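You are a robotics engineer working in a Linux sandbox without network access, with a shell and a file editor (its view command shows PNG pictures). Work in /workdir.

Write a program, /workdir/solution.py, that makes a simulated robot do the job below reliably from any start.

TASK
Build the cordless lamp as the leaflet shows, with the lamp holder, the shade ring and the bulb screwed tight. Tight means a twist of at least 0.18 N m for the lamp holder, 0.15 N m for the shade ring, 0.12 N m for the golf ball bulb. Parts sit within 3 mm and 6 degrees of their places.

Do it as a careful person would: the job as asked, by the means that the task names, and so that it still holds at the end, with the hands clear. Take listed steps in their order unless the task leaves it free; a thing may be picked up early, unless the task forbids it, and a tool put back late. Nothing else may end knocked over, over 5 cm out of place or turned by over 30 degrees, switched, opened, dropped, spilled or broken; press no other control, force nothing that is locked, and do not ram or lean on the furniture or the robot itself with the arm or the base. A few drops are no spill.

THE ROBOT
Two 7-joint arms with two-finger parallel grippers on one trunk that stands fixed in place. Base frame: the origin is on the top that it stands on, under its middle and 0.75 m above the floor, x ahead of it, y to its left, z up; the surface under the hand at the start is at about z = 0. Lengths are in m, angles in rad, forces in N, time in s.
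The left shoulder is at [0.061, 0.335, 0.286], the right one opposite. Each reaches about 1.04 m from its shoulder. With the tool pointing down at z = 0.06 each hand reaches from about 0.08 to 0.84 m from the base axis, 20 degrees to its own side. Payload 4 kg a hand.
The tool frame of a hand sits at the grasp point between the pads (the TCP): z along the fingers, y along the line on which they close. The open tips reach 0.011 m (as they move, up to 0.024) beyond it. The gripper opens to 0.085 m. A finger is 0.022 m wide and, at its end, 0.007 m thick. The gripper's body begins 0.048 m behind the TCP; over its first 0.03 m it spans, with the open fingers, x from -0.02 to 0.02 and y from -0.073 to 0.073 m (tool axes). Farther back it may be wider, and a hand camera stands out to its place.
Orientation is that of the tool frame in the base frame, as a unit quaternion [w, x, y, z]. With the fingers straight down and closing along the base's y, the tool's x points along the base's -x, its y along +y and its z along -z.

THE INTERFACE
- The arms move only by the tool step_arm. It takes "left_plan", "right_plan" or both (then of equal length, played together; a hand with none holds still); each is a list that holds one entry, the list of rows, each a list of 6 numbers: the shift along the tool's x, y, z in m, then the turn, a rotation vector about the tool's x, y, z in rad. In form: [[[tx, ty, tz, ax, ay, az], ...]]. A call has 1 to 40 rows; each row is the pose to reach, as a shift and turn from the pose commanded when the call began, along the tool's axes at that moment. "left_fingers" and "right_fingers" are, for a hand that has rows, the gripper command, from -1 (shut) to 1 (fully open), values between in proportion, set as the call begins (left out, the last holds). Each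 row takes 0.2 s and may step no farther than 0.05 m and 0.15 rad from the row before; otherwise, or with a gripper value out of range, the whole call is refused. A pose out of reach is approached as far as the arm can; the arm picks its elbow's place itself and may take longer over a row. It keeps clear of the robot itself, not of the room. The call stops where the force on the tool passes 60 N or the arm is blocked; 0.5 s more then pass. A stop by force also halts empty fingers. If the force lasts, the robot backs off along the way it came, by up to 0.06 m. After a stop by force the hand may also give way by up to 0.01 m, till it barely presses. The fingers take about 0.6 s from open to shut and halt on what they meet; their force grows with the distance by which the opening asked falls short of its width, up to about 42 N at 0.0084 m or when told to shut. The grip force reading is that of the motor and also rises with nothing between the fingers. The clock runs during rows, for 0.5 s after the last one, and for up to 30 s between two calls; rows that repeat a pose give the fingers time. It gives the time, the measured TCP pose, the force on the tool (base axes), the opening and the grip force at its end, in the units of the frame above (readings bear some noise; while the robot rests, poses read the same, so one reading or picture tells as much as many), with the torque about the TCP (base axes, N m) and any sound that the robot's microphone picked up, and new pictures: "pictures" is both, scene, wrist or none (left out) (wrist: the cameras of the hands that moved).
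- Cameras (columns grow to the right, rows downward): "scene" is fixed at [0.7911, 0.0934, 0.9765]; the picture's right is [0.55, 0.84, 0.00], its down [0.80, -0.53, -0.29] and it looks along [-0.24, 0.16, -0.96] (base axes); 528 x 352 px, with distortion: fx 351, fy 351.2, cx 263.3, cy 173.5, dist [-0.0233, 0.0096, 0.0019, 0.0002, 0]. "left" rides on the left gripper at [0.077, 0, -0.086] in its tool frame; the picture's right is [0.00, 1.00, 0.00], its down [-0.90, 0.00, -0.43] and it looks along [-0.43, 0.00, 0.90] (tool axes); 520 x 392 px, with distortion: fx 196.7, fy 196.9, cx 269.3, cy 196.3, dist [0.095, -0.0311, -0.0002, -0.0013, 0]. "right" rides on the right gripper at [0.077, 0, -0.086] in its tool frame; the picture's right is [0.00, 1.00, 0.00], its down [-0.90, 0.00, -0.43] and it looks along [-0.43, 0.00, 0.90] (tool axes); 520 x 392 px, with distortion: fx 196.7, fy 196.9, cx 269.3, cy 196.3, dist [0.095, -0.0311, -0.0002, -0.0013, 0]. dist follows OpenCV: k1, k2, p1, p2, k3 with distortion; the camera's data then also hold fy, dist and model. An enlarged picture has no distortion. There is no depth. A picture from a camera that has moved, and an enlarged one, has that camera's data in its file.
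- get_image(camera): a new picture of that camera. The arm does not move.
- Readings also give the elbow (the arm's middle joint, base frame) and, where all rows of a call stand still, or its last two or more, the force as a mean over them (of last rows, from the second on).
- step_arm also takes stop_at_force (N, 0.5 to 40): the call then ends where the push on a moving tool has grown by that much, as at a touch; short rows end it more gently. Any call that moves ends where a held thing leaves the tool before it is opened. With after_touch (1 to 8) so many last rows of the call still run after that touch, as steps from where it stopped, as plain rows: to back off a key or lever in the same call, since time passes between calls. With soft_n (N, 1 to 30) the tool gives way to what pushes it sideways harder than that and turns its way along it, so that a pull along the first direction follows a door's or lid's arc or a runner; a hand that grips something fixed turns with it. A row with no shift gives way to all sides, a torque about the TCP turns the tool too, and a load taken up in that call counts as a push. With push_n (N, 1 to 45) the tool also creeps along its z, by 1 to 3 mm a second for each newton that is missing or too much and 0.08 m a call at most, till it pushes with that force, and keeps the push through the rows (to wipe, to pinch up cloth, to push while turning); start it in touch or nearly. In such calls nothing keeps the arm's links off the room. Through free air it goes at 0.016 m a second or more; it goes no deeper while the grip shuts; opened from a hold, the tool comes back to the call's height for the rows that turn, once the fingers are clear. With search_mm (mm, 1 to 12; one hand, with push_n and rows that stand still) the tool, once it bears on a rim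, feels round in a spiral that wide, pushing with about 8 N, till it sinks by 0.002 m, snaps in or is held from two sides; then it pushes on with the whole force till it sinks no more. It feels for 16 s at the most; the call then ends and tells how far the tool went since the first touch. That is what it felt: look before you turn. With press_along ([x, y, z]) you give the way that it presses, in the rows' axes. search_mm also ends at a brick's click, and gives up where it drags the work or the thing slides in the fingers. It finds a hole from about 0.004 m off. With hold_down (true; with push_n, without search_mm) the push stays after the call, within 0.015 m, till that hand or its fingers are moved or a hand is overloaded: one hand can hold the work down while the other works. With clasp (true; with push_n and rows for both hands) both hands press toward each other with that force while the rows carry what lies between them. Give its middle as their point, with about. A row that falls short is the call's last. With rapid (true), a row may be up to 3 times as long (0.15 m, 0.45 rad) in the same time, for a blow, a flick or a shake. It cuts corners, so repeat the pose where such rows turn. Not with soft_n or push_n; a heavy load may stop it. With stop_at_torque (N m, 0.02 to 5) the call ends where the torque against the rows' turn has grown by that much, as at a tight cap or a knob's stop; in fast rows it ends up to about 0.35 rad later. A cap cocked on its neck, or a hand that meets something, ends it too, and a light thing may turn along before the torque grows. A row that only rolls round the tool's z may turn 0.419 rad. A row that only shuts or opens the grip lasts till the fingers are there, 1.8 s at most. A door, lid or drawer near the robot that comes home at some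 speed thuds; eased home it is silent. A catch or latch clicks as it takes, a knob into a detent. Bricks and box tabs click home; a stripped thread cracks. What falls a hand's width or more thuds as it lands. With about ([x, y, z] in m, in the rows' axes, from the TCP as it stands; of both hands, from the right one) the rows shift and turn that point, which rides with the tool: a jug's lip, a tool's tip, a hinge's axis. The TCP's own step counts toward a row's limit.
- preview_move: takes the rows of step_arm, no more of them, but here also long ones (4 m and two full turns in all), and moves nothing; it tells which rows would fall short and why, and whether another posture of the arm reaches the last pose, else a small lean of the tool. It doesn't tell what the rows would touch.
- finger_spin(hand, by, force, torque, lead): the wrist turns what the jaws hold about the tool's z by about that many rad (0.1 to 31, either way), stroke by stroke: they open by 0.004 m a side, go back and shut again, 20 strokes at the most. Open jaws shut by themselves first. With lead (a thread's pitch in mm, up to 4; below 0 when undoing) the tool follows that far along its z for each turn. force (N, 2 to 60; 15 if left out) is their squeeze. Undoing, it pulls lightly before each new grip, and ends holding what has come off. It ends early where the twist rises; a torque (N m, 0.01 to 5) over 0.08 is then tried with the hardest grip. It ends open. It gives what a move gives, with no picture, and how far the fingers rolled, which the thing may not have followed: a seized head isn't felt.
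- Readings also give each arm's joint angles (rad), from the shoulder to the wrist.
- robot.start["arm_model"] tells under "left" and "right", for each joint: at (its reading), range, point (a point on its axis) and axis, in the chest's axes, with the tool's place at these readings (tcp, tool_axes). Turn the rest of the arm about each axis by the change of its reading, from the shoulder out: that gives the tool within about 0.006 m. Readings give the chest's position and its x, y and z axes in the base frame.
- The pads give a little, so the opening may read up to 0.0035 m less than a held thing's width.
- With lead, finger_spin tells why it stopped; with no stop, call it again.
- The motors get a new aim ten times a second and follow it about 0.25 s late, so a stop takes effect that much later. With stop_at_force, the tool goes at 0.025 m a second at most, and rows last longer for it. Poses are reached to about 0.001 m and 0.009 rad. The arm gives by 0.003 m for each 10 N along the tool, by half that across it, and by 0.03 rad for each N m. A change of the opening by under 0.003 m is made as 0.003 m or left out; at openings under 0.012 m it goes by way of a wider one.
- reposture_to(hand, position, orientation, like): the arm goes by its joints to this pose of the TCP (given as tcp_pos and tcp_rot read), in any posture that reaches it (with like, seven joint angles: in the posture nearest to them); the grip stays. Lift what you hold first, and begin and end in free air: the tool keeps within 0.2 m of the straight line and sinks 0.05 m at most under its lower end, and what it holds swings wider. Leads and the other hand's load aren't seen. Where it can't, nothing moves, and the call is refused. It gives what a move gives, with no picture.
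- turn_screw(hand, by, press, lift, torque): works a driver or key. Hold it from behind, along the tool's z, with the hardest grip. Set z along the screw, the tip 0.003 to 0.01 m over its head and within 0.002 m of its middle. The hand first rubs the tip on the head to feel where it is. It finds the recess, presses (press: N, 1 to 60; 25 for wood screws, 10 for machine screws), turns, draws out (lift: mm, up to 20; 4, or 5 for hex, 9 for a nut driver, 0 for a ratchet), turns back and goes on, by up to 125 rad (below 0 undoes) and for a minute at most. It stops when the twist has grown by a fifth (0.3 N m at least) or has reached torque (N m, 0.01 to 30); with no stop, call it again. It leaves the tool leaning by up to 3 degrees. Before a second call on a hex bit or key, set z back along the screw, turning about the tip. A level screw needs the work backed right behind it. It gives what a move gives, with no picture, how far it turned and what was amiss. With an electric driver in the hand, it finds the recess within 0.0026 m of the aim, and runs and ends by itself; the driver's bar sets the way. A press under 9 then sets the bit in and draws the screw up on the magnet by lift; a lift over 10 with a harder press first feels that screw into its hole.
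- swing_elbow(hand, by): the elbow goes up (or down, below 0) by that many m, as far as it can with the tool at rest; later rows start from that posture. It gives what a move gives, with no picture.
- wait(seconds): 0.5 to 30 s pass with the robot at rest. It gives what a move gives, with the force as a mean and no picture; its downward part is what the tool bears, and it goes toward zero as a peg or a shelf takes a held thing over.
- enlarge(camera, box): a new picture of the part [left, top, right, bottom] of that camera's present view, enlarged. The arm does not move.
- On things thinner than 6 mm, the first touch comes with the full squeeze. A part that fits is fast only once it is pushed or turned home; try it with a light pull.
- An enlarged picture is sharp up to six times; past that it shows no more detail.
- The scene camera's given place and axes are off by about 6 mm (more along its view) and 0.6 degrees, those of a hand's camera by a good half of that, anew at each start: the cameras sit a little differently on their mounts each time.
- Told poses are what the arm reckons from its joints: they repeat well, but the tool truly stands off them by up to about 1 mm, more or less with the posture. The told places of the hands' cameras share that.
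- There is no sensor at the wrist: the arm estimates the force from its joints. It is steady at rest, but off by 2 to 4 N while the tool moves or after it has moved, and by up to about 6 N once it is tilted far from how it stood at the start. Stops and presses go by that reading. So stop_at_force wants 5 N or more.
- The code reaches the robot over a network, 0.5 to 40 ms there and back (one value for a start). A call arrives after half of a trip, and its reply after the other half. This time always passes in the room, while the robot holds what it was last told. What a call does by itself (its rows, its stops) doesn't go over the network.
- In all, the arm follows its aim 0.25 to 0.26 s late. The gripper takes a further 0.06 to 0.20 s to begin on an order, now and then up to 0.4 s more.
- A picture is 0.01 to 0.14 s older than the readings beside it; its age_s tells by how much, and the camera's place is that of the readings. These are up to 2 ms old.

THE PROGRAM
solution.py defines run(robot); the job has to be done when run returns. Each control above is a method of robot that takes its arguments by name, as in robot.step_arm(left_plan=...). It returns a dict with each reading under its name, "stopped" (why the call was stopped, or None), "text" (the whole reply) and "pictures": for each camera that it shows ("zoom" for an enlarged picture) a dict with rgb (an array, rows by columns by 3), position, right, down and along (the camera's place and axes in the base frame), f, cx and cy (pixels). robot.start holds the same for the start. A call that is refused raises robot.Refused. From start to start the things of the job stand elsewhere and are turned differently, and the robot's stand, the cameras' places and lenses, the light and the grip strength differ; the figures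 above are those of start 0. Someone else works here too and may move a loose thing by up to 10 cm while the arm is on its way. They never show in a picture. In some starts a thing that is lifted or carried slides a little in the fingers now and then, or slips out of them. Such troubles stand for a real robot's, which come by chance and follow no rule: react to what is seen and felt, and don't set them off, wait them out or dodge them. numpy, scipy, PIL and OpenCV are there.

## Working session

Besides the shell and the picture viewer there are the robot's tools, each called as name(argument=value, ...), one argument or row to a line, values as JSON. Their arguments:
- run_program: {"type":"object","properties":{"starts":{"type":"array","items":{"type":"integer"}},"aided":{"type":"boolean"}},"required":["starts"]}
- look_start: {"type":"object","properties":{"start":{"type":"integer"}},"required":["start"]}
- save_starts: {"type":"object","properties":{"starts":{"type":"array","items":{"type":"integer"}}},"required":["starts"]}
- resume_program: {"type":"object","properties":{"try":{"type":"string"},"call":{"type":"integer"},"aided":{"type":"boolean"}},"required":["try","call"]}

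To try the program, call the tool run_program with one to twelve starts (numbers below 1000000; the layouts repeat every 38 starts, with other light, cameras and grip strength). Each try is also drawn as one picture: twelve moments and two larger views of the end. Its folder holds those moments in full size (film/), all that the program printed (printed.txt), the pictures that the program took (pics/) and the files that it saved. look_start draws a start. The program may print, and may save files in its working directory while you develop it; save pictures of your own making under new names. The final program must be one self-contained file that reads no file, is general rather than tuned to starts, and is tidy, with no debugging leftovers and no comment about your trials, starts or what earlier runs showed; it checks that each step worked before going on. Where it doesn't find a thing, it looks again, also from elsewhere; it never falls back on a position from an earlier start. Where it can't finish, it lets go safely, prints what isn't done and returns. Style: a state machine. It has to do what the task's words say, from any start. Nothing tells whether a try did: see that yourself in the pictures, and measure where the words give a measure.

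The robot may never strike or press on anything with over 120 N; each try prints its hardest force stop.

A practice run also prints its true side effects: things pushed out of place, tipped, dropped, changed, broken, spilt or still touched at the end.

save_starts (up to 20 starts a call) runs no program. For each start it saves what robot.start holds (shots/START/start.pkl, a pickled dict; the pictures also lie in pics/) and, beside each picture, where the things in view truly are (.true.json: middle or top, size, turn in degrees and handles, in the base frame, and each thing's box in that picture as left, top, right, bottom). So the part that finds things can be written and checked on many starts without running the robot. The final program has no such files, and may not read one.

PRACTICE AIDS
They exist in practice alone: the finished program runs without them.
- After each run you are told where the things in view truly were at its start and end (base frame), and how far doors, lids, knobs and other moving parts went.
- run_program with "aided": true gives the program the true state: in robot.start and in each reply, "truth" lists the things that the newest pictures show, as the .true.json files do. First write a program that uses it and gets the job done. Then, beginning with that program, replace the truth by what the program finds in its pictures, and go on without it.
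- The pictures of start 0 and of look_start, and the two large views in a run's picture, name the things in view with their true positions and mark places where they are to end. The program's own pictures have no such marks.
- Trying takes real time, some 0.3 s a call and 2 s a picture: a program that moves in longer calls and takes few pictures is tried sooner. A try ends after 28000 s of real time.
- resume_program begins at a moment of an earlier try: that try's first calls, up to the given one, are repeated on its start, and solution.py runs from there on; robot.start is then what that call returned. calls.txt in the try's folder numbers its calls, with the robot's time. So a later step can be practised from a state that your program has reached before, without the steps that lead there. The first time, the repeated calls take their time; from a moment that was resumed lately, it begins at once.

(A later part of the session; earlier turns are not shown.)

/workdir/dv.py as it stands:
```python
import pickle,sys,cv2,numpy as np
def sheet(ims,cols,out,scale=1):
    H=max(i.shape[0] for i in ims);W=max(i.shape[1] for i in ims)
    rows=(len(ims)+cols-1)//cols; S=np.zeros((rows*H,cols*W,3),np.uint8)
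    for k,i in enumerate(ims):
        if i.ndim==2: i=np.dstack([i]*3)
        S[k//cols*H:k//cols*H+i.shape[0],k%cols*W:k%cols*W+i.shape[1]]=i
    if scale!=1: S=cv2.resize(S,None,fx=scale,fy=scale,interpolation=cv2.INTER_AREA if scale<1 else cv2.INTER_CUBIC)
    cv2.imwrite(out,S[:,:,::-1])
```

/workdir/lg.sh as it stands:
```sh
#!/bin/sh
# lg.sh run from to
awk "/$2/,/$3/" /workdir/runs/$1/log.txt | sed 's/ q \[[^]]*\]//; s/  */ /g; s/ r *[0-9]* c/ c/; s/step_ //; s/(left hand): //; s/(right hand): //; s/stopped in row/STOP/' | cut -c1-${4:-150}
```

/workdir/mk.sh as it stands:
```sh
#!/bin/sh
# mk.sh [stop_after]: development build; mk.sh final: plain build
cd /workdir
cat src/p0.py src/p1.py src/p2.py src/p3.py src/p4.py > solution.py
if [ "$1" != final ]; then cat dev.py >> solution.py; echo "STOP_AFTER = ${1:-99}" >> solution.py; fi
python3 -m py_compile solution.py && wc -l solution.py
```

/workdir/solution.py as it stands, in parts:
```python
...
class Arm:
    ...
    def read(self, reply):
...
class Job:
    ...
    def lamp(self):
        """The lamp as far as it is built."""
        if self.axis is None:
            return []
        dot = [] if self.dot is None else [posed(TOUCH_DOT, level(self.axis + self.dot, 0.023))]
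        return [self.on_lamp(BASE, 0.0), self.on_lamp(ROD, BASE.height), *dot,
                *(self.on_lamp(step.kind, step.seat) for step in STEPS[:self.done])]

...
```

```bash
cd /workdir && ./lg.sh 023_start28 'STATE align large' 'STATE check large' 170 | head -70
```

```text
[ 178.5 c88] STATE align large ball 1
[ 184.2 c89] 24 {} p [ 426. -371.1 287.2] F [-1.3 -0.8 0. ] Mz 0.14 w 54.8 28.6 
[ 184.2 c90] fit rod tip 0.8 moved [-0.1 1.1 -0. ] at [ 396.6 -440.7 223. ] err [ -0.4 0.3 109. ] tilt 0.0/0
[ 187.8 c91] 15 {} p [ 393.5 -447.8 276.6] F [-1.5 -3.9 0.1] Mz 0.21 w 54.8 29.3 
[ 187.8 c92] fit large ball 0.48 moved [ 0. 0.4 -1.7] at [ 396.4 -440.5 267.6] err [ 0.4 1.5 -0.4] tilt 0.1/5
[ 187.8 c92] held True (array([21.6, 0.1, 28.3]), array([-0.765, 0.005, -0.644]))
[ 189.1 c93] 3 {} p [ 394.8 -447.2 271.3] F [-1.8 -3.9 -0.7] Mz 0.19 w 54.8 28.9 
[ 189.1 c93] STATE lower large ball 1
[ 189.8 c94] 1 {} p [ 394.3 -447.3 267.2] F [-2. -3.8 0.1] Mz 0.32 w 54.8 29.0 
[ 191.9 c95] 8 {'t_force': 7} p [ 394.9 -448.3 255.6] F [ 0.1 -5.4 0.1] Mz 0.09 w 54.8 29.2 
[ 193.7 c96] 36 {'t_force': 7} p [ 394.6 -448.2 234. ] F [-1.3 -5.1 -3.1] Mz 0.14 w 54.8 29.1 STOP 6 the force on the tool changed by as much as was asked; the commanded 
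[ 194.8 c97] 32 {'t_force': 7} p [ 394.6 -448.2 230.5] F [-1. -4.3 -7.6] Mz 0.13 w 54.8 28.7 STOP 2 the force on the tool changed by as much as was asked; the commanded p
[ 196.0 c98] 31 {'t_force': 7} p [ 394.2 -447.8 227.7] F [-1.4 -3.9 -1.5] Mz 0.05 w 54.8 29.4 STOP 4 the force on the tool changed by as much as was asked; the commanded 
[ 197.1 c99] 31 {'t_force': 7} p [ 394.1 -447.9 227. ] F [-1. -5.3 -1.5] Mz 0.16 w 54.8 29.3 STOP 3 the force on the tool changed by as much as was asked; the commanded p
[ 198.9 c100] 40 {'t_force': 7} p [ 393.8 -448. 223.7] F [-2.2 -4.8 -0.3] Mz 0.22 w 54.8 29.1 STOP 7 the force on the tool changed by as much as was asked; the commanded 
[ 200.6 c101] 6 {} p [ 394. -447.6 278.2] F [-1.1 -3.9 -2. ] Mz 0.04 w 54.8 29.3 
[ 200.6 c101] STATE align large ball 1
[ 204.2 c102] 15 {} p [ 420.9 -369. 286.3] F [-0.3 -1.7 -0.6] Mz 0.01 w 54.8 29.9 
[ 204.2 c103] fit rod tip 0.72 moved [-0.7 -0.3 0. ] at [ 395.9 -441. 223. ] err [ -0.1 -0. 109. ] tilt 0.0/0
[ 207.9 c104] 15 {} p [ 393.5 -447.5 278. ] F [-1.3 -3.4 0. ] Mz 0.02 w 54.8 29.4 
[ 207.9 c105] fit large ball 0.53 moved [0.2 0.1 0.4] at [ 395.6 -440.6 269.7] err [-0.4 0.4 0.7] tilt 0.2/4
[ 207.9 c105] held True (array([21.2, -0.1, 28. ]), array([-0.764, 0.007, -0.646]))
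[ 209.1 c106] 3 {} p [ 393.7 -448.3 270.3] F [-1.1 -2.4 0.5] Mz 0.07 w 54.8 29.7 
[ 209.1 c106] STATE lower large ball 1
[ 209.8 c107] 1 {} p [ 394. -448.5 266.2] F [-2. -2.8 0. ] Mz 0.11 w 54.8 30.2 
[ 211.9 c108] 8 {'t_force': 7} p [ 394.4 -448.3 254.6] F [ 1.1 -3.5 0.4] Mz -0.02 w 54.8 29.6 
[ 214.8 c109] 36 {'t_force': 7} p [ 394.2 -448.1 208. ] F [-2.2 -3.2 -1.5] Mz -0.17 w 54.8 29.7 STOP 11 the force on the tool changed by as much as was asked; the command
[ 220.5 c110] 27 {'t_force': 7} p [ 393.2 -448.2 88.9] F [ 1.5 -2.6 -3.6] Mz 0.07 w 54.8 29.2 STOP 26 the force on the tool changed by as much as was asked; the commanded
[ 221.6 c111] 3 {'t_force': 7} p [ 393.4 -448.3 77.9] F [ 0.3 -3.8 0.9] Mz 0.17 w 54.8 29.6 
[ 223.9 c112] 7 {'t_force': 7} p [ 393.3 -448.3 72.6] F [-0.7 -2.3 1.4] Mz 0.04 w 54.8 29.2 STOP 7 the force on the tool changed by as much as was asked; the commanded po
[ 225.2 c113] 3 {'fingers': 0.506} p [ 393.3 -448.3 72.6] F [-0.7 -2.6 1.2] Mz 0.03 w 63.6 0.1 
[ 226.5 c114] 4 {} p [ 392.9 -448.1 112. ] F [-1.3 -4.4 0.7] Mz -0.07 w 63.6 0.0 
[ 226.5 c114] STATE check large ball 1
```

```bash
cd /workdir && python3 - <<'E'
s=open('src/p0.py').read()
if not s.startswith('"""'):
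    s='''"""Builds the cordless lamp.

One arm finds each part with its camera, threads it on the rod in the leaflet's order, and screws
the lamp holder, the shade ring and the bulb tight. The state machine is the class Job at the end.
"""
'''+s
    open('src/p0.py','w').write(s)
E
./mk.sh final; python3 -m pyflakes solution.py 2>&1 | head; awk 'length>120' solution.py | wc -l; cp -r src old/src_023
```

```text
1725 solution.py
python3.13: No module named pyflakes
0
```

run_program(
  starts=[70,71,72,73,74,75,38,39,40,43,44,47],
)

```text
start 70: the program ran to its end; ended at 731 s after 409 calls; force stops 0; side effects: none; picture: runs/024_start70/film.png
truly, at the start (base frame, m): lamp base middle [0.501, 0.267, 0.114], turned -62.0 degrees; foot collar middle [0.64, 0.189, 0.014], turned 127.0 degrees; large crystal ball middle [0.637, 0.054, 0.031], turned -61.0 degrees; spacer middle [0.732, 0.065, 0.011], turned 127.0 degrees; medium crystal ball middle [0.643, -0.073, 0.023], turned 49.0 degrees; spacer middle [0.485, 0.079, 0.011], turned 127.0 degrees; small crystal ball middle [0.569, 0.117, 0.022], turned 127.0 degrees; neck sleeve middle [0.736, 0.01, 0.012], turned -62.0 degrees; drum shade middle [0.257, 0.432, 0.05], turned 31.0 degrees; lamp holder middle [0.458, 0.438, 0.034], turned 127.0 degrees; shade ring middle [0.389, 0.496, 0.013], turned 64.0 degrees; golf ball bulb middle [0.377, 0.603, 0.022], turned -169.0 degrees; cordless lamp leaflet middle [0.21, 0.088, 0.133], turned 126.0 degrees; lamp shade tray middle [0.33, 0.441, 0.012], turned 127.0 degrees; lamp stem tray middle [0.604, 0.069, 0.008], turned 127.0 degrees
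truly, at the end (base frame, m): lamp base middle [0.501, 0.267, 0.114], turned -62.0 degrees; large crystal ball middle [0.502, 0.267, 0.064], turned 104.0 degrees; spacer middle [0.501, 0.267, 0.096], turned 102.0 degrees; medium crystal ball middle [0.575, 0.052, 0.029], turned 172.0 degrees; spacer middle [0.484, 0.079, 0.011], turned 127.0 degrees; small crystal ball middle [0.569, 0.117, 0.022], turned 127.0 degrees; neck sleeve middle [0.736, 0.01, 0.012], turned -62.0 degrees; drum shade middle [0.257, 0.432, 0.05], turned 31.0 degrees; lamp holder middle [0.458, 0.438, 0.034], turned 127.0 degrees; shade ring middle [0.389, 0.496, 0.013], turned 64.0 degrees; golf ball bulb middle [0.377, 0.603, 0.022], turned -169.0 degrees
Not done: medium ball, spacer, small ball, neck sleeve, lamp holder, shade, shade ring, bulb

start 71: the program ran to its end; ended at 922 s after 505 calls; force stops 0; side effects: none; picture: runs/024_start71/film.png
truly, at the start (base frame, m): lamp base middle [0.494, 0.279, 0.114], turned 114.0 degrees; foot collar middle [0.68, 0.288, 0.014], turned 139.0 degrees; large crystal ball middle [0.661, 0.101, 0.031], turned 39.0 degrees; spacer middle [0.796, 0.185, 0.011], turned 139.0 degrees; medium crystal ball middle [0.716, 0.156, 0.027], turned 128.0 degrees; spacer middle [0.551, 0.148, 0.011], turned 139.0 degrees; small crystal ball middle [0.638, 0.185, 0.022], turned 14.0 degrees; neck sleeve middle [0.764, 0.231, 0.017], turned -123.0 degrees; drum shade middle [0.309, 0.438, 0.05], turned -22.0 degrees; lamp holder middle [0.473, 0.524, 0.034], turned 139.0 degrees; shade ring middle [0.438, 0.577, 0.013], turned -132.0 degrees; golf ball bulb middle [0.312, 0.626, 0.023], turned -30.0 degrees; cordless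 lamp leaflet middle [0.297, 0.11, 0.133], turned 133.0 degrees; lamp shade tray middle [0.347, 0.501, 0.012], turned 139.0 degrees; lamp stem tray middle [0.67, 0.163, 0.008], turned 139.0 degrees
truly, at the end (base frame, m): lamp base middle [0.494, 0.28, 0.114], turned 70.0 degrees; foot collar middle [0.495, 0.28, 0.029], turned 48.0 degrees; large crystal ball middle [0.494, 0.279, 0.064], turned 2.0 degrees; spacer middle [0.495, 0.28, 0.151], turned 69.0 degrees; medium crystal ball middle [0.495, 0.28, 0.123], turned 42.0 degrees; spacer middle [0.494, 0.28, 0.096], turned 144.0 degrees; small crystal ball middle [0.494, 0.281, 0.174], turned -9.0 degrees; neck sleeve middle [0.495, 0.281, 0.203], turned 150.0 degrees; drum shade middle [0.492, 0.28, 0.262], turned 70.0 degrees; lamp holder middle [0.494, 0.28, 0.244], turned 53.0 degrees; shade ring middle [0.494, 0.28, 0.26], turned 104.0 degrees; golf ball bulb middle [0.494, 0.28, 0.282], turned 153.0 degrees
The lamp is built.

start 72: the program ran to its end; ended at 959 s after 494 calls; force stops 0; side effects: none; picture: runs/024_start72/film.png
truly, at the start (base frame, m): lamp base middle [0.524, -0.461, 0.114], turned -123.0 degrees; foot collar middle [0.426, -0.584, 0.014], turned 42.0 degrees; large crystal ball middle [0.222, -0.473, 0.031], turned -33.0 degrees; spacer middle [0.312, -0.66, 0.011], turned 145.0 degrees; medium crystal ball middle [0.171, -0.617, 0.022], turned 36.0 degrees; spacer middle [0.304, -0.439, 0.011], turned 42.0 degrees; small crystal ball middle [0.379, -0.534, 0.022], turned 176.0 degrees; neck sleeve middle [0.275, -0.717, 0.012], turned -171.0 degrees; drum shade middle [0.667, -0.202, 0.05], turned 52.0 degrees; lamp holder middle [0.67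, -0.41, 0.034], turned 38.0 degrees; shade ring middle [0.729, -0.328, 0.013], turned -25.0 degrees; golf ball bulb middle [0.796, -0.311, 0.032], turned 38.0 degrees; cordless lamp leaflet middle [0.336, -0.129, 0.133], turned 45.0 degrees; lamp stem tray middle [0.304, -0.559, 0.008], turned 42.0 degrees
truly, at the end (base frame, m): lamp base middle [0.523, -0.462, 0.114], turned -177.0 degrees; foot collar middle [0.523, -0.461, 0.029], turned -126.0 degrees; large crystal ball middle [0.524, -0.461, 0.064], turned -156.0 degrees; medium crystal ball middle [0.523, -0.462, 0.123], turned -175.0 degrees; spacer middle [0.524, -0.461, 0.096], turned 48.0 degrees; small crystal ball middle [0.523, -0.462, 0.174], turned 71.0 degrees; neck sleeve middle [0.523, -0.462, 0.203], turned -36.0 degrees; drum shade middle [0.524, -0.463, 0.262], turned -175.0 degrees; lamp holder middle [0.523, -0.462, 0.244], turned -121.0 degrees; shade ring middle [0.523, -0.462, 0.26], turned 107.0 degrees; golf ball bulb middle [0.523, -0.462, 0.282], turned 148.0 degrees
The lamp is built.

start 73: the program ran to its end; ended at 1033 s after 522 calls; force stops 0; side effects: none; picture: runs/024_start73/film.png
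truly, at the start (base frame, m): lamp base middle [0.413, -0.274, 0.114], turned -102.0 degrees; foot collar middle [0.442, -0.462, 0.014], turned 59.0 degrees; large crystal ball middle [0.202, -0.47, 0.031], turned -149.0 degrees; spacer middle [0.343, -0.559, 0.011], turned -168.0 degrees; medium crystal ball middle [0.283, -0.503, 0.027], turned 59.0 degrees; spacer middle [0.281, -0.36, 0.011], turned 59.0 degrees; small crystal ball middle [0.371, -0.419, 0.022], turned 161.0 degrees; neck sleeve middle [0.424, -0.544, 0.017], turned 152.0 degrees; drum shade middle [0.51, -0.059, 0.05], turned 61.0 degrees; lamp holder middle [0.607, -0.204, 0.034], turned 61.0 degrees; shade ring middle [0.634, -0.125, 0.013], turned -64.0 degrees; golf ball bulb middle [0.666, -0.041, 0.022], turned 87.0 degrees; cordless lamp leaflet middle [0.216, -0.064, 0.133], turned 59.0 degrees; lamp shade tray middle [0.558, -0.086, 0.012], turned 61.0 degrees; lamp stem tray middle [0.317, -0.475, 0.008], turned 59.0 degrees; teal shorts middle [0.59, 0.221, 0.036], its own corners (two of the hem, then the upper outer ends) [[0.53, 0.204, 0.006], [0.632, 0.158, 0.006], [0.633, 0.129, 0.03], [0.503, 0.17, 0.01]], the middle of its top edge [0.656, 0.166, 0.05], 19% lying open
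truly, at the end (base frame, m): lamp base middle [0.415, -0.274, 0.114], turned -123.0 degrees; foot collar middle [0.415, -0.274, 0.029], turned -90.0 degrees; large crystal ball middle [0.415, -0.274, 0.064], turned 133.0 degrees; medium crystal ball middle [0.416, -0.275, 0.123], turned -64.0 degrees; spacer middle [0.416, -0.274, 0.096], turned -175.0 degrees; small crystal ball middle [0.416, -0.274, 0.174], turned 119.0 degrees; neck sleeve middle [0.416, -0.274, 0.203], turned -62.0 degrees; drum shade middle [0.416, -0.275, 0.262], turned -122.0 degrees; lamp holder middle [0.415, -0.274, 0.244], turned -48.0 degrees; shade ring middle [0.415, -0.274, 0.26], turned -48.0 degrees; golf ball bulb middle [0.415, -0.274, 0.282], turned 57.0 degrees
The lamp is built.

start 74: the program ran to its end; ended at 870 s after 438 calls; force stops 0; side effects: none; picture: runs/024_start74/film.png
truly, at the start (base frame, m): lamp base middle [0.513, 0.269, 0.114], turned 53.0 degrees; foot collar middle [0.68, 0.234, 0.014], turned 130.0 degrees; large crystal ball middle [0.62, -0.002, 0.031], turned 143.0 degrees; spacer middle [0.756, 0.081, 0.011], turned -177.0 degrees; medium crystal ball middle [0.698, 0.059, 0.027], turned 130.0 degrees; spacer middle [0.532, 0.115, 0.011], turned 130.0 degrees; small crystal ball middle [0.632, 0.193, 0.022], turned -100.0 degrees; neck sleeve middle [0.699, 0.148, 0.017], turned 143.0 degrees; drum shade middle [0.307, 0.48, 0.05], turned 10.0 degrees; lamp holder middle [0.495, 0.478, 0.034], turned 128.0 degrees; shade ring middle [0.473, 0.561, 0.013], turned -17.0 degrees; golf ball bulb middle [0.409, 0.562, 0.023], turned -109.0 degrees; cordless lamp leaflet middle [0.266, 0.103, 0.133], turned 127.0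 degrees; lamp shade tray middle [0.367, 0.478, 0.012], turned 128.0 degrees
truly, at the end (base frame, m): lamp base middle [0.514, 0.27, 0.114], turned 44.0 degrees; large crystal ball middle [0.515, 0.271, 0.064], turned 98.0 degrees; medium crystal ball middle [0.515, 0.271, 0.123], turned 125.0 degrees; small crystal ball middle [0.514, 0.271, 0.174], turned -105.0 degrees; drum shade middle [0.307, 0.48, 0.05], turned 10.0 degrees; lamp holder middle [0.514, 0.27, 0.244], turned 2.0 degrees; shade ring middle [0.473, 0.561, 0.013], turned -17.0 degrees; golf ball bulb middle [0.407, 0.563, 0.023], turned -113.0 degrees
Not done: shade, shade ring, bulb

start 75: the program ran to its end; ended at 1037 s after 526 calls; force stops 0; side effects: none; picture: runs/024_start75/film.png
truly, at the start (base frame, m): lamp base middle [0.49, -0.48, 0.114], turned -69.0 degrees; foot collar middle [0.43, -0.639, 0.014], turned 42.0 degrees; large crystal ball middle [0.315, -0.642, 0.031], turned -139.0 degrees; spacer middle [0.316, -0.744, 0.011], turned 42.0 degrees; medium crystal ball middle [0.16, -0.579, 0.027], turned -36.0 degrees; spacer middle [0.306, -0.496, 0.011], turned 42.0 degrees; small crystal ball middle [0.326, -0.549, 0.022], turned -31.0 degrees; neck sleeve middle [0.312, -0.818, 0.012], turned -82.0 degrees; drum shade middle [0.658, -0.251, 0.05], turned 153.0 degrees; lamp holder middle [0.692, -0.449, 0.034], turned 42.0 degrees; shade ring middle [0.725, -0.389, 0.013], turned -60.0 degrees; golf ball bulb middle [0.802, -0.316, 0.023], turned -103.0 degrees; lamp stem tray middle [0.307, -0.616, 0.008], turned 42.0 degrees; cordless lamp leaflet middle [0.319, -0.192, 0.133], turned 41.0 degrees; teal shorts middle [0.767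, -0.026, 0.036], its own corners (two of the hem, then the upper outer ends) [[0.705, -0.026, 0.006], [0.789, -0.099, 0.006], [0.782, -0.126, 0.03], [0.669, -0.051, 0.01]], the middle of its top edge [0.815, -0.098, 0.05], 19% lying open; lamp shade tray middle [0.685, -0.322, 0.012], turned 42.0 degrees
truly, at the end (base frame, m): lamp base middle [0.493, -0.479, 0.114], turned -131.0 degrees; foot collar middle [0.493, -0.479, 0.029], turned -154.0 degrees; medium crystal ball middle [0.494, -0.478, 0.123], turned -44.0 degrees; small crystal ball middle [0.493, -0.478, 0.174], turned -133.0 degrees; neck sleeve middle [0.494, -0.478, 0.203], turned -122.0 degrees; drum shade middle [0.494, -0.479, 0.262], turned -8.0 degrees; lamp holder middle [0.493, -0.479, 0.244], turned -149.0 degrees; shade ring middle [0.493, -0.479, 0.26], turned 152.0 degrees; golf ball bulb middle [0.493, -0.479, 0.282], turned 74.0 degrees; cordless lamp leaflet middle [0.319, -0.192, 0.133], turned 41.0 degrees
The lamp is built.

start 38: the program ran to its end; ended at 1002 s after 527 calls; force stops 0; side effects: none; picture: runs/024_start38/film.png
truly, at the start (base frame, m): lamp base middle [0.379, 0.162, 0.114], turned -77.0 degrees; foot collar middle [0.606, 0.118, 0.014], turned 122.0 degrees; large crystal ball middle [0.521, -0.123, 0.031], turned -3.0 degrees; spacer middle [0.654, -0.013, 0.011], turned -53.0 degrees; medium crystal ball middle [0.559, -0.038, 0.027], turned 119.0 degrees; spacer middle [0.442, 0.021, 0.011], turned 122.0 degrees; small crystal ball middle [0.497, 0.049, 0.022], turned -94.0 degrees; neck sleeve middle [0.711, 0.014, 0.017], turned -153.0 degrees; drum shade middle [0.287, 0.378, 0.05], turned 122.0 degrees;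 lamp holder middle [0.462, 0.393, 0.034], turned 122.0 degrees; shade ring middle [0.371, 0.466, 0.013], turned -161.0 degrees; golf ball bulb middle [0.313, 0.494, 0.022], turned -59.0 degrees; cordless lamp leaflet middle [0.196, 0.035, 0.133], turned 121.0 degrees; lamp shade tray middle [0.334, 0.408, 0.012], turned 122.0 degrees; lamp stem tray middle [0.561, 0.001, 0.008], turned 122.0 degrees
truly, at the end (base frame, m): lamp base middle [0.382, 0.162, 0.114], turned -144.0 degrees; foot collar middle [0.383, 0.162, 0.029], turned -30.0 degrees; large crystal ball middle [0.382, 0.162, 0.064], turned -110.0 degrees; spacer middle [0.382, 0.161, 0.151], turned 174.0 degrees; medium crystal ball middle [0.382, 0.163, 0.123], turned 24.0 degrees; spacer middle [0.382, 0.161, 0.096], turned 112.0 degrees; small crystal ball middle [0.382, 0.161, 0.174], turned -144.0 degrees; neck sleeve middle [0.382, 0.162, 0.203], turned 105.0 degrees; drum shade middle [0.381, 0.16, 0.262], turned 99.0 degrees; lamp holder middle [0.382, 0.162, 0.244], turned -175.0 degrees; shade ring middle [0.382, 0.162, 0.26], turned 23.0 degrees; golf ball bulb middle [0.382, 0.162, 0.282], turned 39.0 degrees
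The lamp is built.

start 39: the program ran to its end; ended at 1000 s after 521 calls; force stops 0; side effects: none; picture: runs/024_start39/film.png
truly, at the start (base frame, m): lamp base middle [0.437, 0.277, 0.114], turned -133.0 degrees; foot collar middle [0.611, 0.257, 0.014], turned 136.0 degrees; large crystal ball middle [0.534, 0.067, 0.031], turned 136.0 degrees; spacer middle [0.642, 0.165, 0.011], turned -8.0 degrees; medium crystal ball middle [0.584, -0.006, 0.027], turned -148.0 degrees; spacer middle [0.476, 0.123, 0.011], turned 136.0 degrees; small crystal ball middle [0.514, 0.164, 0.022], turned 69.0 degrees; neck sleeve middle [0.697, 0.181, 0.017], turned 86.0 degrees; drum shade middle [0.237, 0.43, 0.05], turned 136.0 degrees; lamp holder middle [0.402, 0.487, 0.034], turned 136.0 degrees; shade ring middle [0.357, 0.536, 0.013], turned -53.0 degrees; golf ball bulb middle [0.276, 0.555, 0.023], turned -139.0 degrees; cordless lamp leaflet middle [0.209, 0.076, 0.133], turned 132.0 degrees; lamp shade tray middle [0.275, 0.47, 0.012], turned 136.0 degrees; lamp stem tray middle [0.596, 0.133, 0.008], turned 136.0 degrees
truly, at the end (base frame, m): lamp base middle [0.438, 0.277, 0.114], turned -160.0 degrees; foot collar middle [0.439, 0.277, 0.029], turned 59.0 degrees; large crystal ball middle [0.438, 0.277, 0.064], turned 112.0 degrees; medium crystal ball middle [0.438, 0.277, 0.123], turned 152.0 degrees; spacer middle [0.438, 0.277, 0.096], turned -89.0 degrees; small crystal ball middle [0.438, 0.277, 0.174], turned 115.0 degrees; neck sleeve middle [0.438, 0.276, 0.203], turned 77.0 degrees; drum shade middle [0.439, 0.276, 0.262], turned -159.0 degrees; lamp holder middle [0.438, 0.277, 0.244], turned -130.0 degrees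; shade ring middle [0.438, 0.277, 0.26], turned 168.0 degrees; golf ball bulb middle [0.438, 0.277, 0.282], turned -30.0 degrees
The lamp is built.

start 40: the program ran to its end; ended at 938 s after 506 calls; force stops 0; side effects: none; picture: runs/024_start40/film.png
truly, at the start (base frame, m): lamp base middle [0.46, 0.26, 0.114], turned 103.0 degrees; foot collar middle [0.655, 0.213, 0.014], turned 128.0 degrees; large crystal ball middle [0.605, -0.024, 0.031], turned 70.0 degrees; spacer middle [0.718, 0.137, 0.011], turned 169.0 degrees; medium crystal ball middle [0.655, 0.121, 0.027], turned 126.0 degrees; spacer middle [0.503, 0.098, 0.011], turned 128.0 degrees; small crystal ball middle [0.604, 0.175, 0.022], turned 46.0 degrees; neck sleeve middle [0.698, 0.08, 0.017], turned 142.0 degrees; drum shade middle [0.288, 0.435, 0.05], turned -171.0 degrees; lamp holder middle [0.479, 0.482, 0.034], turned 131.0 degrees; shade ring middle [0.413, 0.58, 0.013], turned 146.0 degrees; golf ball bulb middle [0.375, 0.649, 0.023], turned 171.0 degrees; cordless lamp leaflet middle [0.245, 0.089, 0.133], turned 123.0 degrees; lamp shade tray middle [0.351, 0.476, 0.012], turned 131.0 degrees; lamp stem tray middle [0.623, 0.092, 0.008], turned 128.0 degrees
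truly, at the end (base frame, m): lamp base middle [0.459, 0.263, 0.114], turned 57.0 degrees; foot collar middle [0.46, 0.263, 0.029], turned 34.0 degrees; large crystal ball middle [0.46, 0.264, 0.064], turned -16.0 degrees; spacer middle [0.46, 0.263, 0.151], turned 73.0 degrees; medium crystal ball middle [0.46, 0.263, 0.123], turned 45.0 degrees; spacer middle [0.46, 0.264, 0.096], turned -107.0 degrees; small crystal ball middle [0.46, 0.263, 0.174], turned -4.0 degrees; neck sleeve middle [0.46, 0.263, 0.203], turned 90.0 degrees; drum shade middle [0.459, 0.263, 0.262], turned -63.0 degrees; lamp holder middle [0.459, 0.263, 0.244], turned 31.0 degrees; shade ring middle [0.459, 0.263, 0.26], turned -102.0 degrees; golf ball bulb middle [0.459, 0.263, 0.282], turned -149.0 degrees
The lamp is built.

start 43: the program ran to its end; ended at 937 s after 505 calls; force stops 0; side effects: none; picture: runs/024_start43/film.png
truly, at the start (base frame, m): lamp base middle [0.393, 0.227, 0.114], turned -162.0 degrees; foot collar middle [0.609, 0.246, 0.014], turned 137.0 degrees; large crystal ball middle [0.534, 0.056, 0.031], turned 137.0 degrees; spacer middle [0.723, 0.14, 0.011], turned 137.0 degrees; medium crystal ball middle [0.674, 0.102, 0.027], turned -95.0 degrees; spacer middle [0.476, 0.11, 0.011], turned 137.0 degrees; small crystal ball middle [0.585, 0.163, 0.022], turned 4.0 degrees; neck sleeve middle [0.8, 0.129, 0.012], turned 171.0 degrees; drum shade middle [0.239, 0.444, 0.05], turned 38.0 degrees; lamp holder middle [0.403, 0.472, 0.034], turned 136.0 degrees; shade ring middle [0.34, 0.541, 0.013], turned -157.0 degrees; golf ball bulb middle [0.288, 0.583, 0.032], turned 136.0 degrees; cordless lamp leaflet middle [0.221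, 0.084, 0.133], turned 135.0 degrees; lamp stem tray middle [0.596, 0.121, 0.008], turned 137.0 degrees; lamp shade tray middle [0.276, 0.455, 0.012], turned 136.0 degrees
truly, at the end (base frame, m): lamp base middle [0.396, 0.229, 0.114], turned 148.0 degrees; foot collar middle [0.395, 0.228, 0.029], turned 25.0 degrees; large crystal ball middle [0.396, 0.229, 0.064], turned 73.0 degrees; spacer middle [0.396, 0.23, 0.151], turned 34.0 degrees; medium crystal ball middle [0.396, 0.23, 0.123], turned 172.0 degrees; spacer middle [0.395, 0.228, 0.096], turned 65.0 degrees; small crystal ball middle [0.396, 0.229, 0.174], turned -117.0 degrees; neck sleeve middle [0.396, 0.23, 0.203], turned 33.0 degrees; drum shade middle [0.396, 0.229, 0.262], turned 151.0 degrees; lamp holder middle [0.396, 0.229, 0.244], turned 113.0 degrees; shade ring middle [0.396, 0.229, 0.26], turned -91.0 degrees; golf ball bulb middle [0.396, 0.229, 0.282], turned 32.0 degrees
The lamp is built.

start 44: the program ran to its end; ended at 947 s after 512 calls; force stops 0; side effects: none; picture: runs/024_start44/film.png
truly, at the start (base frame, m): lamp base middle [0.446, 0.233, 0.114], turned -112.0 degrees; foot collar middle [0.642, 0.202, 0.014], turned 131.0 degrees; large crystal ball middle [0.563, 0.042, 0.031], turned -51.0 degrees; spacer middle [0.677, 0.092, 0.011], turned -17.0 degrees; medium crystal ball middle [0.576, -0.046, 0.027], turned -64.0 degrees; spacer middle [0.494, 0.082, 0.011], turned 131.0 degrees; small crystal ball middle [0.593, 0.16, 0.022], turned -33.0 degrees; neck sleeve middle [0.711, 0.176, 0.017], turned -15.0 degrees; drum shade middle [0.274, 0.423, 0.05], turned -115.0 degrees; lamp holder middle [0.454, 0.457, 0.034],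 turned 134.0 degrees; shade ring middle [0.421, 0.507, 0.013], turned -111.0 degrees; golf ball bulb middle [0.317, 0.598, 0.024], turned -43.0 degrees; cordless lamp leaflet middle [0.241, 0.061, 0.133], turned 125.0 degrees; lamp shade tray middle [0.327, 0.446, 0.012], turned 134.0 degrees; lamp stem tray middle [0.614, 0.08, 0.008], turned 131.0 degrees
truly, at the end (base frame, m): lamp base middle [0.447, 0.232, 0.114], turned -168.0 degrees; foot collar middle [0.448, 0.231, 0.029], turned 56.0 degrees; large crystal ball middle [0.447, 0.232, 0.064], turned -134.0 degrees; spacer middle [0.447, 0.231, 0.151], turned -89.0 degrees; medium crystal ball middle [0.447, 0.232, 0.123], turned -117.0 degrees; spacer middle [0.447, 0.232, 0.096], turned -129.0 degrees; small crystal ball middle [0.447, 0.232, 0.174], turned -117.0 degrees; neck sleeve middle [0.448, 0.232, 0.203], turned 149.0 degrees; drum shade middle [0.448, 0.232, 0.262], turned -46.0 degrees; lamp holder middle [0.447, 0.232, 0.244], turned -165.0 degrees; shade ring middle [0.447, 0.232, 0.26], turned 4.0 degrees; golf ball bulb middle [0.447, 0.232, 0.282], turned -82.0 degrees
The lamp is built.

start 47: the program ran to its end; ended at 1037 s after 550 calls; force stops 0; side effects: none; picture: runs/024_start47/film.png
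truly, at the start (base frame, m): lamp base middle [0.54, 0.324, 0.114], turned 96.0 degrees; foot collar middle [0.708, 0.285, 0.014], turned 132.0 degrees; large crystal ball middle [0.663, 0.027, 0.031], turned 19.0 degrees; spacer middle [0.772, 0.163, 0.011], turned -103.0 degrees; medium crystal ball middle [0.698, 0.139, 0.027], turned -166.0 degrees; spacer middle [0.563, 0.162, 0.011], turned 132.0 degrees; small crystal ball middle [0.604, 0.21, 0.022], turned -12.0 degrees; neck sleeve middle [0.891, 0.159, 0.012], turned -135.0 degrees; drum shade middle [0.351, 0.489, 0.05], turned 132.0 degrees; lamp holder middle [0.52, 0.532, 0.034], turned 132.0 degrees; shade ring middle [0.495, 0.587, 0.013], turned 17.0 degrees; golf ball bulb middle [0.412, 0.616, 0.023], turned -63.0 degrees; cordless lamp leaflet middle [0.303, 0.128, 0.133], turned 129.0 degrees; lamp shade tray middle [0.392, 0.526, 0.012], turned 132.0 degrees; lamp stem tray middle [0.683, 0.162, 0.008], turned 132.0 degrees
truly, at the end (base frame, m): lamp base middle [0.541, 0.325, 0.114], turned 46.0 degrees; foot collar middle [0.54, 0.326, 0.029], turned 92.0 degrees; large crystal ball middle [0.542, 0.325, 0.064], turned -54.0 degrees; medium crystal ball middle [0.542, 0.325, 0.123], turned 140.0 degrees; spacer middle [0.542, 0.326, 0.096], turned 118.0 degrees; small crystal ball middle [0.541, 0.324, 0.174], turned -104.0 degrees; neck sleeve middle [0.541, 0.324, 0.203], turned -91.0 degrees; drum shade middle [0.542, 0.326, 0.262], turned -72.0 degrees; lamp holder middle [0.541, 0.325, 0.244], turned 21.0 degrees; shade ring middle [0.541, 0.325, 0.26], turned 93.0 degrees; golf ball bulb middle [0.541, 0.325, 0.282], turned 93.0 degrees
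The lamp is built.
```

View /workdir/runs/024_start70/film.png

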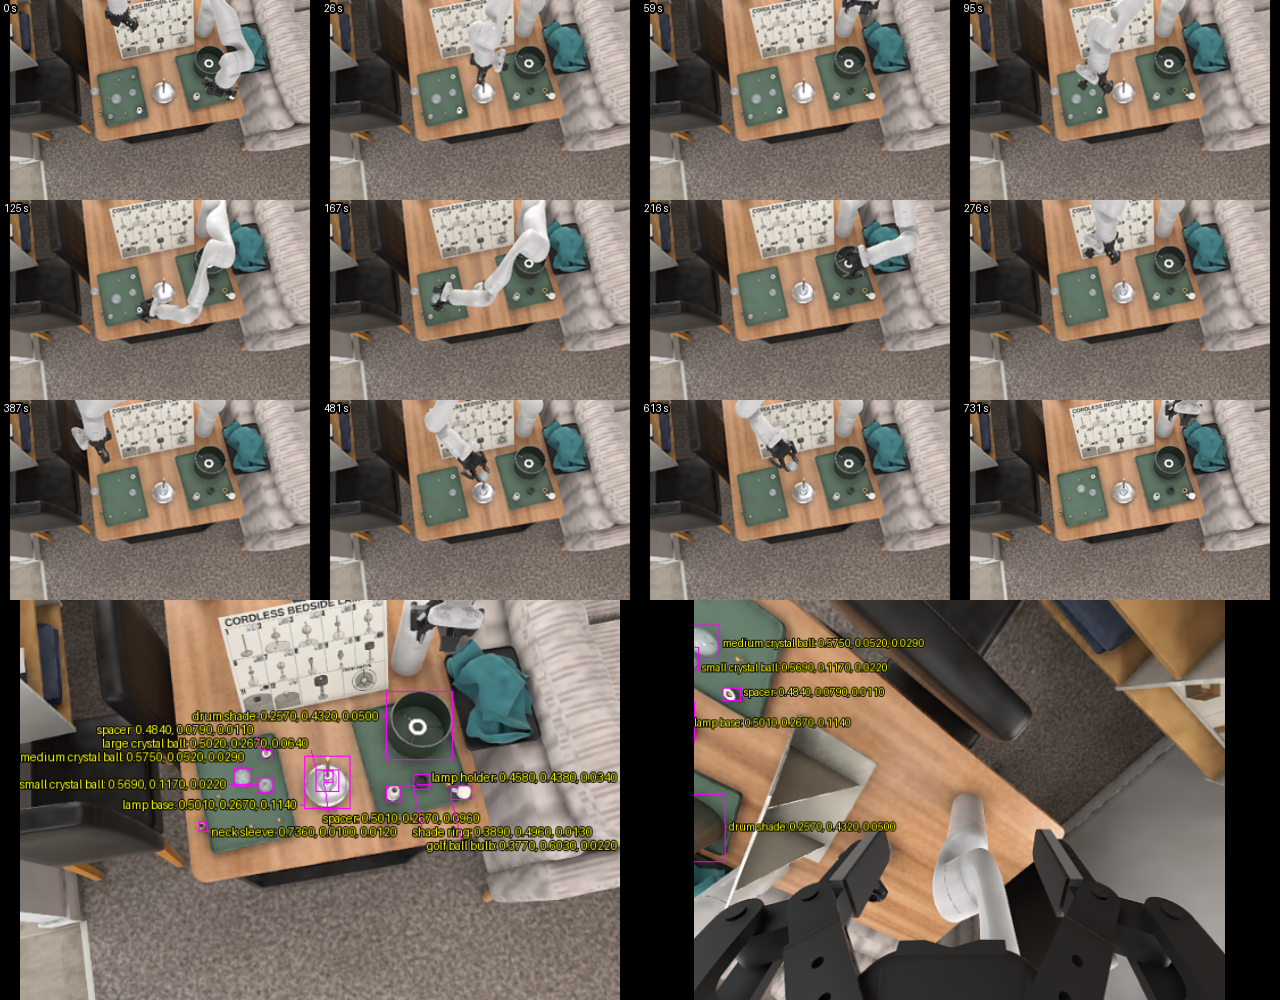

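View /workdir/runs/024_start74/film.png

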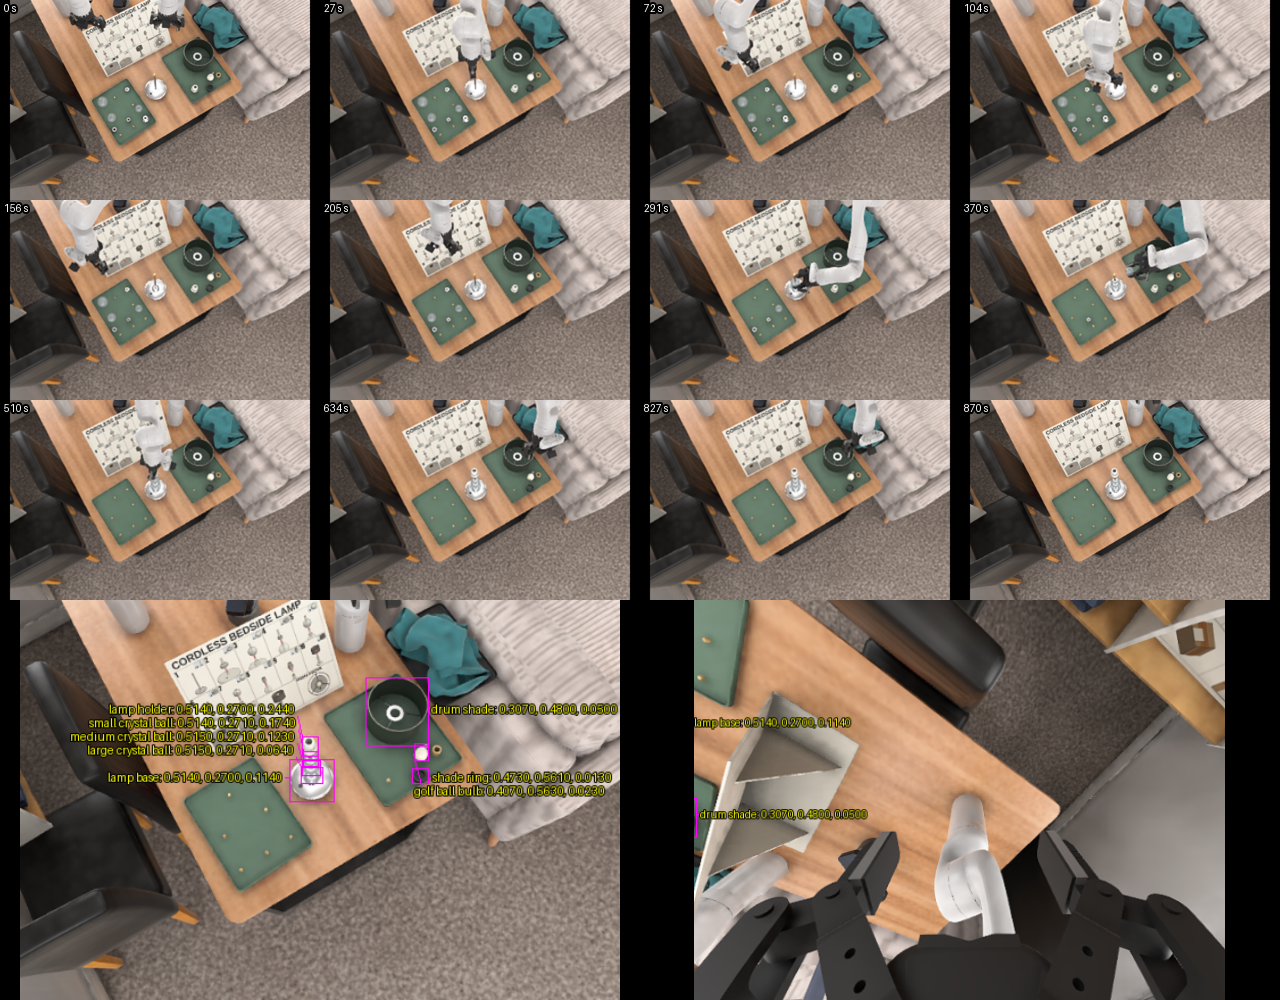

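```bash
cd /workdir && cp solution.py old/solution_024.py; ls runs/024_start70 runs/024_start74; ls runs/024_start70/pics | wc -l; ls runs/024_start70/pics | tail -5; tail -5 runs/024_start70/calls.txt | cut -c1-200; cat vd.py
```

```text
runs/024_start70:
calls.txt
film
film.png
pics
printed.txt
solution.py

runs/024_start74:
calls.txt
film
film.png
pics
printed.txt
solution.py
154
393_zoom.png
419_zoom.json
419_zoom.png
421_zoom.json
421_zoom.png
405 718.6 s swing_elbow
406 722.5 s step_arm
407 723.8 s step_arm
408 725.2 s step_arm
409 731.1 s step_arm
exec(''.join(open(f'src/p{i}.py').read() for i in range(5)))
from dv import *
import json,glob,time
np.set_printoptions(precision=2,suppress=True,linewidth=200)
KINDS={'foot collar':COLLAR,'large crystal ball':LARGE_BALL,'medium crystal ball':MEDIUM_BALL,'small crystal ball':SMALL_BALL,'spacer':SPACER,'neck sleeve':SLEEVE,'lamp holder':HOLDER,'shade ring':RING,'golf ball bulb':BULB,'drum shade':SHADE,'lamp base':BASE}
def told(pic): return Pose(np.array(pic['position']),np.column_stack([pic['right'],pic['down'],pic['along']]))
def mk(pic): return View(pic,told(pic))
def draw(view,things,k=1,im=None):
    im=cv2.resize(view.rgb,None,fx=k,fy=k,interpolation=cv2.INTER_CUBIC) if im is None else im
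    for t in things:
        P,n,w=edges_of(t,view)
        for u,ww in zip(view.project(P),w):
            cv2.circle(im,tuple(int(round(v)) for v in (u+.5)*k-.5),1 if k>1 else 0,(255,0,0) if ww>.6 else (0,0,255),-1)
        u=view.project(t.middle)*k
        cv2.putText(im,f'{t.kind.name[:9]} {t.score:.2f}',(int(np.clip(u[0]-30,0,im.shape[1]-110)),int(np.clip(u[1]-t.kind.radius/view.pixel_size(t.middle)*k-4,12,im.shape[0]))),0,0.45,(255,255,0),1)
    return im
import pickle,sys
BYNAME={k.name:k for k in [*KINDS.values(),ROD_TIP,HOLDER_TOP,ROD,TOUCH_DOT]}
def thing(p):
    if p is None: return None
    k=BYNAME.get(p[0]) or tube('peg',p[4]*2000,24); return Thing(k,Pose(p[1],p[2]),p[3])
def load(run): return pickle.load(open(f'runs/{run}/dev.pkl','rb'))
def restore(D,i):
    class R: pass
    r=R(); r.start=dict(D['start']); r.start['pictures']=pickle.load(open('shots/0/start.pkl','rb'))['pictures']
    j=Job(r); s=D['snap'][i]
    j.axis,j.dot,j.done=s['axis'],s['dot'],s['done']; j.arm=j.arms[s['side']=='right']; a=j.arm
    a.mount_error=Pose(*s['err']); a.mount=Pose(*s['mount']); a.q=s['q']; a.pose=a.aim=Pose(*s['pose'])
    j.loose=[thing(p) for p in s['loose']]; j.held=j.taken=thing(s['held']); a.gauge=a.width=s.get('width',0); o=j.arms[s['side']!='right']; o.pose=Pose(o.chain.shoulder*[1,1.17,1]+[.19,0,.16],np.eye(3))
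    if s['target']: j.target=next((t for t in j.loose if np.allclose(t.pose.p,s['target'][1])),thing(s['target']))
    j.terrain.labels=cv2.imdecode(s['labels'],0); j.terrain.scanned=cv2.imdecode(s['scanned'],0)>0; j.terrain.rebuild()
    return j
def review(r):
    rgb=cv2.imdecode(r['png'],1); return View(dict(rgb=rgb,f=r['f'][0],fy=r['f'][1],cx=r['c'][0],cy=r['c'][1]),Pose(*r['frame']))
def mapim(j,extra=()):
    t=j.terrain
    im=np.array([[0,0,0],[200,150,90],[60,160,80],[120,120,200]],np.uint8)[t.labels]; im[~t.scanned]//=2; im[t.layers[0][1]<0]=(90,0,0); im[t.layers[2][1]<0]=(255,255,0)
    im=cv2.resize(im,None,fx=2,fy=2,interpolation=0)
    for x,y,a,b,top in j.planner().tubes:
        c=(np.array([x,y])-t.CORNER)/t.CELL*2; cv2.circle(im,(int(c[1]),int(c[0])),int(b/t.CELL*2),(255,255,255),1)
    ys,xs=np.nonzero(t.table); return np.ascontiguousarray(im[max(ys.min()*2-60,0):ys.max()*2+60,max(xs.min()*2-60,0):xs.max()*2+60][::-1,::-1])
def ov(run,out='v/a.png',lo=0,hi=9999,tag='',cols=4,scale=1.0):
    fs=[f for f in sorted(glob.glob(f'runs/{run}/o*{tag}.jpg')) if lo<=int(f.split('/o')[-1][:4])<=hi]
    sheet([cv2.imread(f)[...,::-1] for f in fs],cols,out,scale)
```

```bash
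cd /workdir && ./mk.sh 9
```

```text
1826 solution.py
```

run_program(
  starts=[70,74],
  aided=true,
)

```text
start 70: the program ran to its end; ended at 676 s after 355 calls; force stops 0; side effects: none; picture: runs/025_start70/film.png
truly, at the start (base frame, m): lamp base middle [0.501, 0.267, 0.114], turned -62.0 degrees; foot collar middle [0.64, 0.189, 0.014], turned 127.0 degrees; large crystal ball middle [0.637, 0.054, 0.031], turned -61.0 degrees; spacer middle [0.732, 0.065, 0.011], turned 127.0 degrees; medium crystal ball middle [0.643, -0.073, 0.023], turned 49.0 degrees; spacer middle [0.485, 0.079, 0.011], turned 127.0 degrees; small crystal ball middle [0.569, 0.117, 0.022], turned 127.0 degrees; neck sleeve middle [0.736, 0.01, 0.012], turned -62.0 degrees; drum shade middle [0.257, 0.432, 0.05], turned 31.0 degrees; lamp holder middle [0.458, 0.438, 0.034], turned 127.0 degrees; shade ring middle [0.389, 0.496, 0.013], turned 64.0 degrees; golf ball bulb middle [0.377, 0.603, 0.022], turned -169.0 degrees; cordless lamp leaflet middle [0.21, 0.088, 0.133], turned 126.0 degrees; lamp shade tray middle [0.33, 0.441, 0.012], turned 127.0 degrees; lamp stem tray middle [0.604, 0.069, 0.008], turned 127.0 degrees
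truly, at the end (base frame, m): lamp base middle [0.503, 0.269, 0.114], turned -75.0 degrees; foot collar middle [0.503, 0.268, 0.029], turned 91.0 degrees; large crystal ball middle [0.503, 0.269, 0.064], turned -99.0 degrees; spacer middle [0.503, 0.27, 0.151], turned 85.0 degrees; medium crystal ball middle [0.503, 0.269, 0.123], turned 1.0 degrees; spacer middle [0.503, 0.268, 0.096], turned -95.0 degrees; small crystal ball middle [0.503, 0.27, 0.174], turned 139.0 degrees; neck sleeve middle [0.503, 0.269, 0.203], turned -107.0 degrees; drum shade middle [0.503, 0.268, 0.262], turned 169.0 degrees; lamp holder middle [0.503, 0.269, 0.244], turned -85.0 degrees; shade ring middle [0.389, 0.496, 0.013], turned 64.0 degrees; golf ball bulb middle [0.377, 0.603, 0.023], turned -169.0 degrees; cordless lamp leaflet middle [0.21, 0.088, 0.133], turned 126.0 degrees; lamp shade tray middle [0.33, 0.441, 0.012], turned 127.0 degrees
done 9 sim 675.7 real 1425 again {}

start 74: the program ran to its end; ended at 946 s after 447 calls; force stops 0; side effects: none; picture: runs/025_start74/film.png
truly, at the start (base frame, m): lamp base middle [0.513, 0.269, 0.114], turned 53.0 degrees; foot collar middle [0.68, 0.234, 0.014], turned 130.0 degrees; large crystal ball middle [0.62, -0.002, 0.031], turned 143.0 degrees; spacer middle [0.756, 0.081, 0.011], turned -177.0 degrees; medium crystal ball middle [0.698, 0.059, 0.027], turned 130.0 degrees; spacer middle [0.532, 0.115, 0.011], turned 130.0 degrees; small crystal ball middle [0.632, 0.193, 0.022], turned -100.0 degrees; neck sleeve middle [0.699, 0.148, 0.017], turned 143.0 degrees; drum shade middle [0.307, 0.48, 0.05], turned 10.0 degrees; lamp holder middle [0.495, 0.478, 0.034], turned 128.0 degrees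; shade ring middle [0.473, 0.561, 0.013], turned -17.0 degrees; golf ball bulb middle [0.409, 0.562, 0.023], turned -109.0 degrees; cordless lamp leaflet middle [0.266, 0.103, 0.133], turned 127.0 degrees; lamp shade tray middle [0.367, 0.478, 0.012], turned 128.0 degrees
truly, at the end (base frame, m): lamp base middle [0.514, 0.268, 0.114], turned 35.0 degrees; large crystal ball middle [0.515, 0.268, 0.064], turned 94.0 degrees; medium crystal ball middle [0.514, 0.269, 0.123], turned 106.0 degrees; small crystal ball middle [0.514, 0.269, 0.174], turned -122.0 degrees; drum shade middle [0.307, 0.479, 0.05], turned 10.0 degrees; lamp holder middle [0.514, 0.268, 0.244], turned -13.0 degrees; shade ring middle [0.473, 0.561, 0.013], turned -17.0 degrees; golf ball bulb middle [0.407, 0.563, 0.023], turned -113.0 degrees
Not done: shade, shade ring, bulb
done 8 sim 946.4 real 1944 again {'8:FIND': 4, '8:SURVEY': 3}
```

```bash
cd /workdir && grep -n "saw shade \|STATE.*shade" runs/025_start74/log.txt | grep -v "shade ring" | cut -c1-150 | head -40; grep "saw shade [0-9]" runs/02[23]*/log.txt | awk '{for(i=1;i<=NF;i++) if($i=="shade") print $(i+1)}' | sort -n | tr '\n' ' '
```

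```text
425:[ 594.7 r 1272 c323] STATE find shade 8
426:[ 594.7 r 1272 c323] STATE survey shade 8
448:[ 696.5 r 1477 c364] STATE find shade 8
449:[ 696.5 r 1477 c364] STATE survey shade 8
471:[ 814.2 r 1709 c405] STATE find shade 8
472:[ 814.2 r 1709 c405] STATE survey shade 8
494:[ 933.7 r 1938 c446] STATE find shade 8
495:[ 933.7 r 1938 c446] STATE give_up shade 8
0.72 0.76 0.82 0.84 0.88 0.89 0.92 0.93 0.95 0.96 0.96 0.96 0.97 0.97 0.97 0.97 0.97 0.97 0.97 0.97 0.97 0.97 0.97 0.98 0.98 0.98 0.98 0.98 0.98 0.98 0.98 0.98 0.98 0.98 0.98 0.98 0.98 0.98 0.98 0.98 0.98 0.99 0.99 0.99 0.99 0.99 0.99 0.99 0.99 0.99 0.99 0.99 0.99 0.99 0.99 0.99 
```

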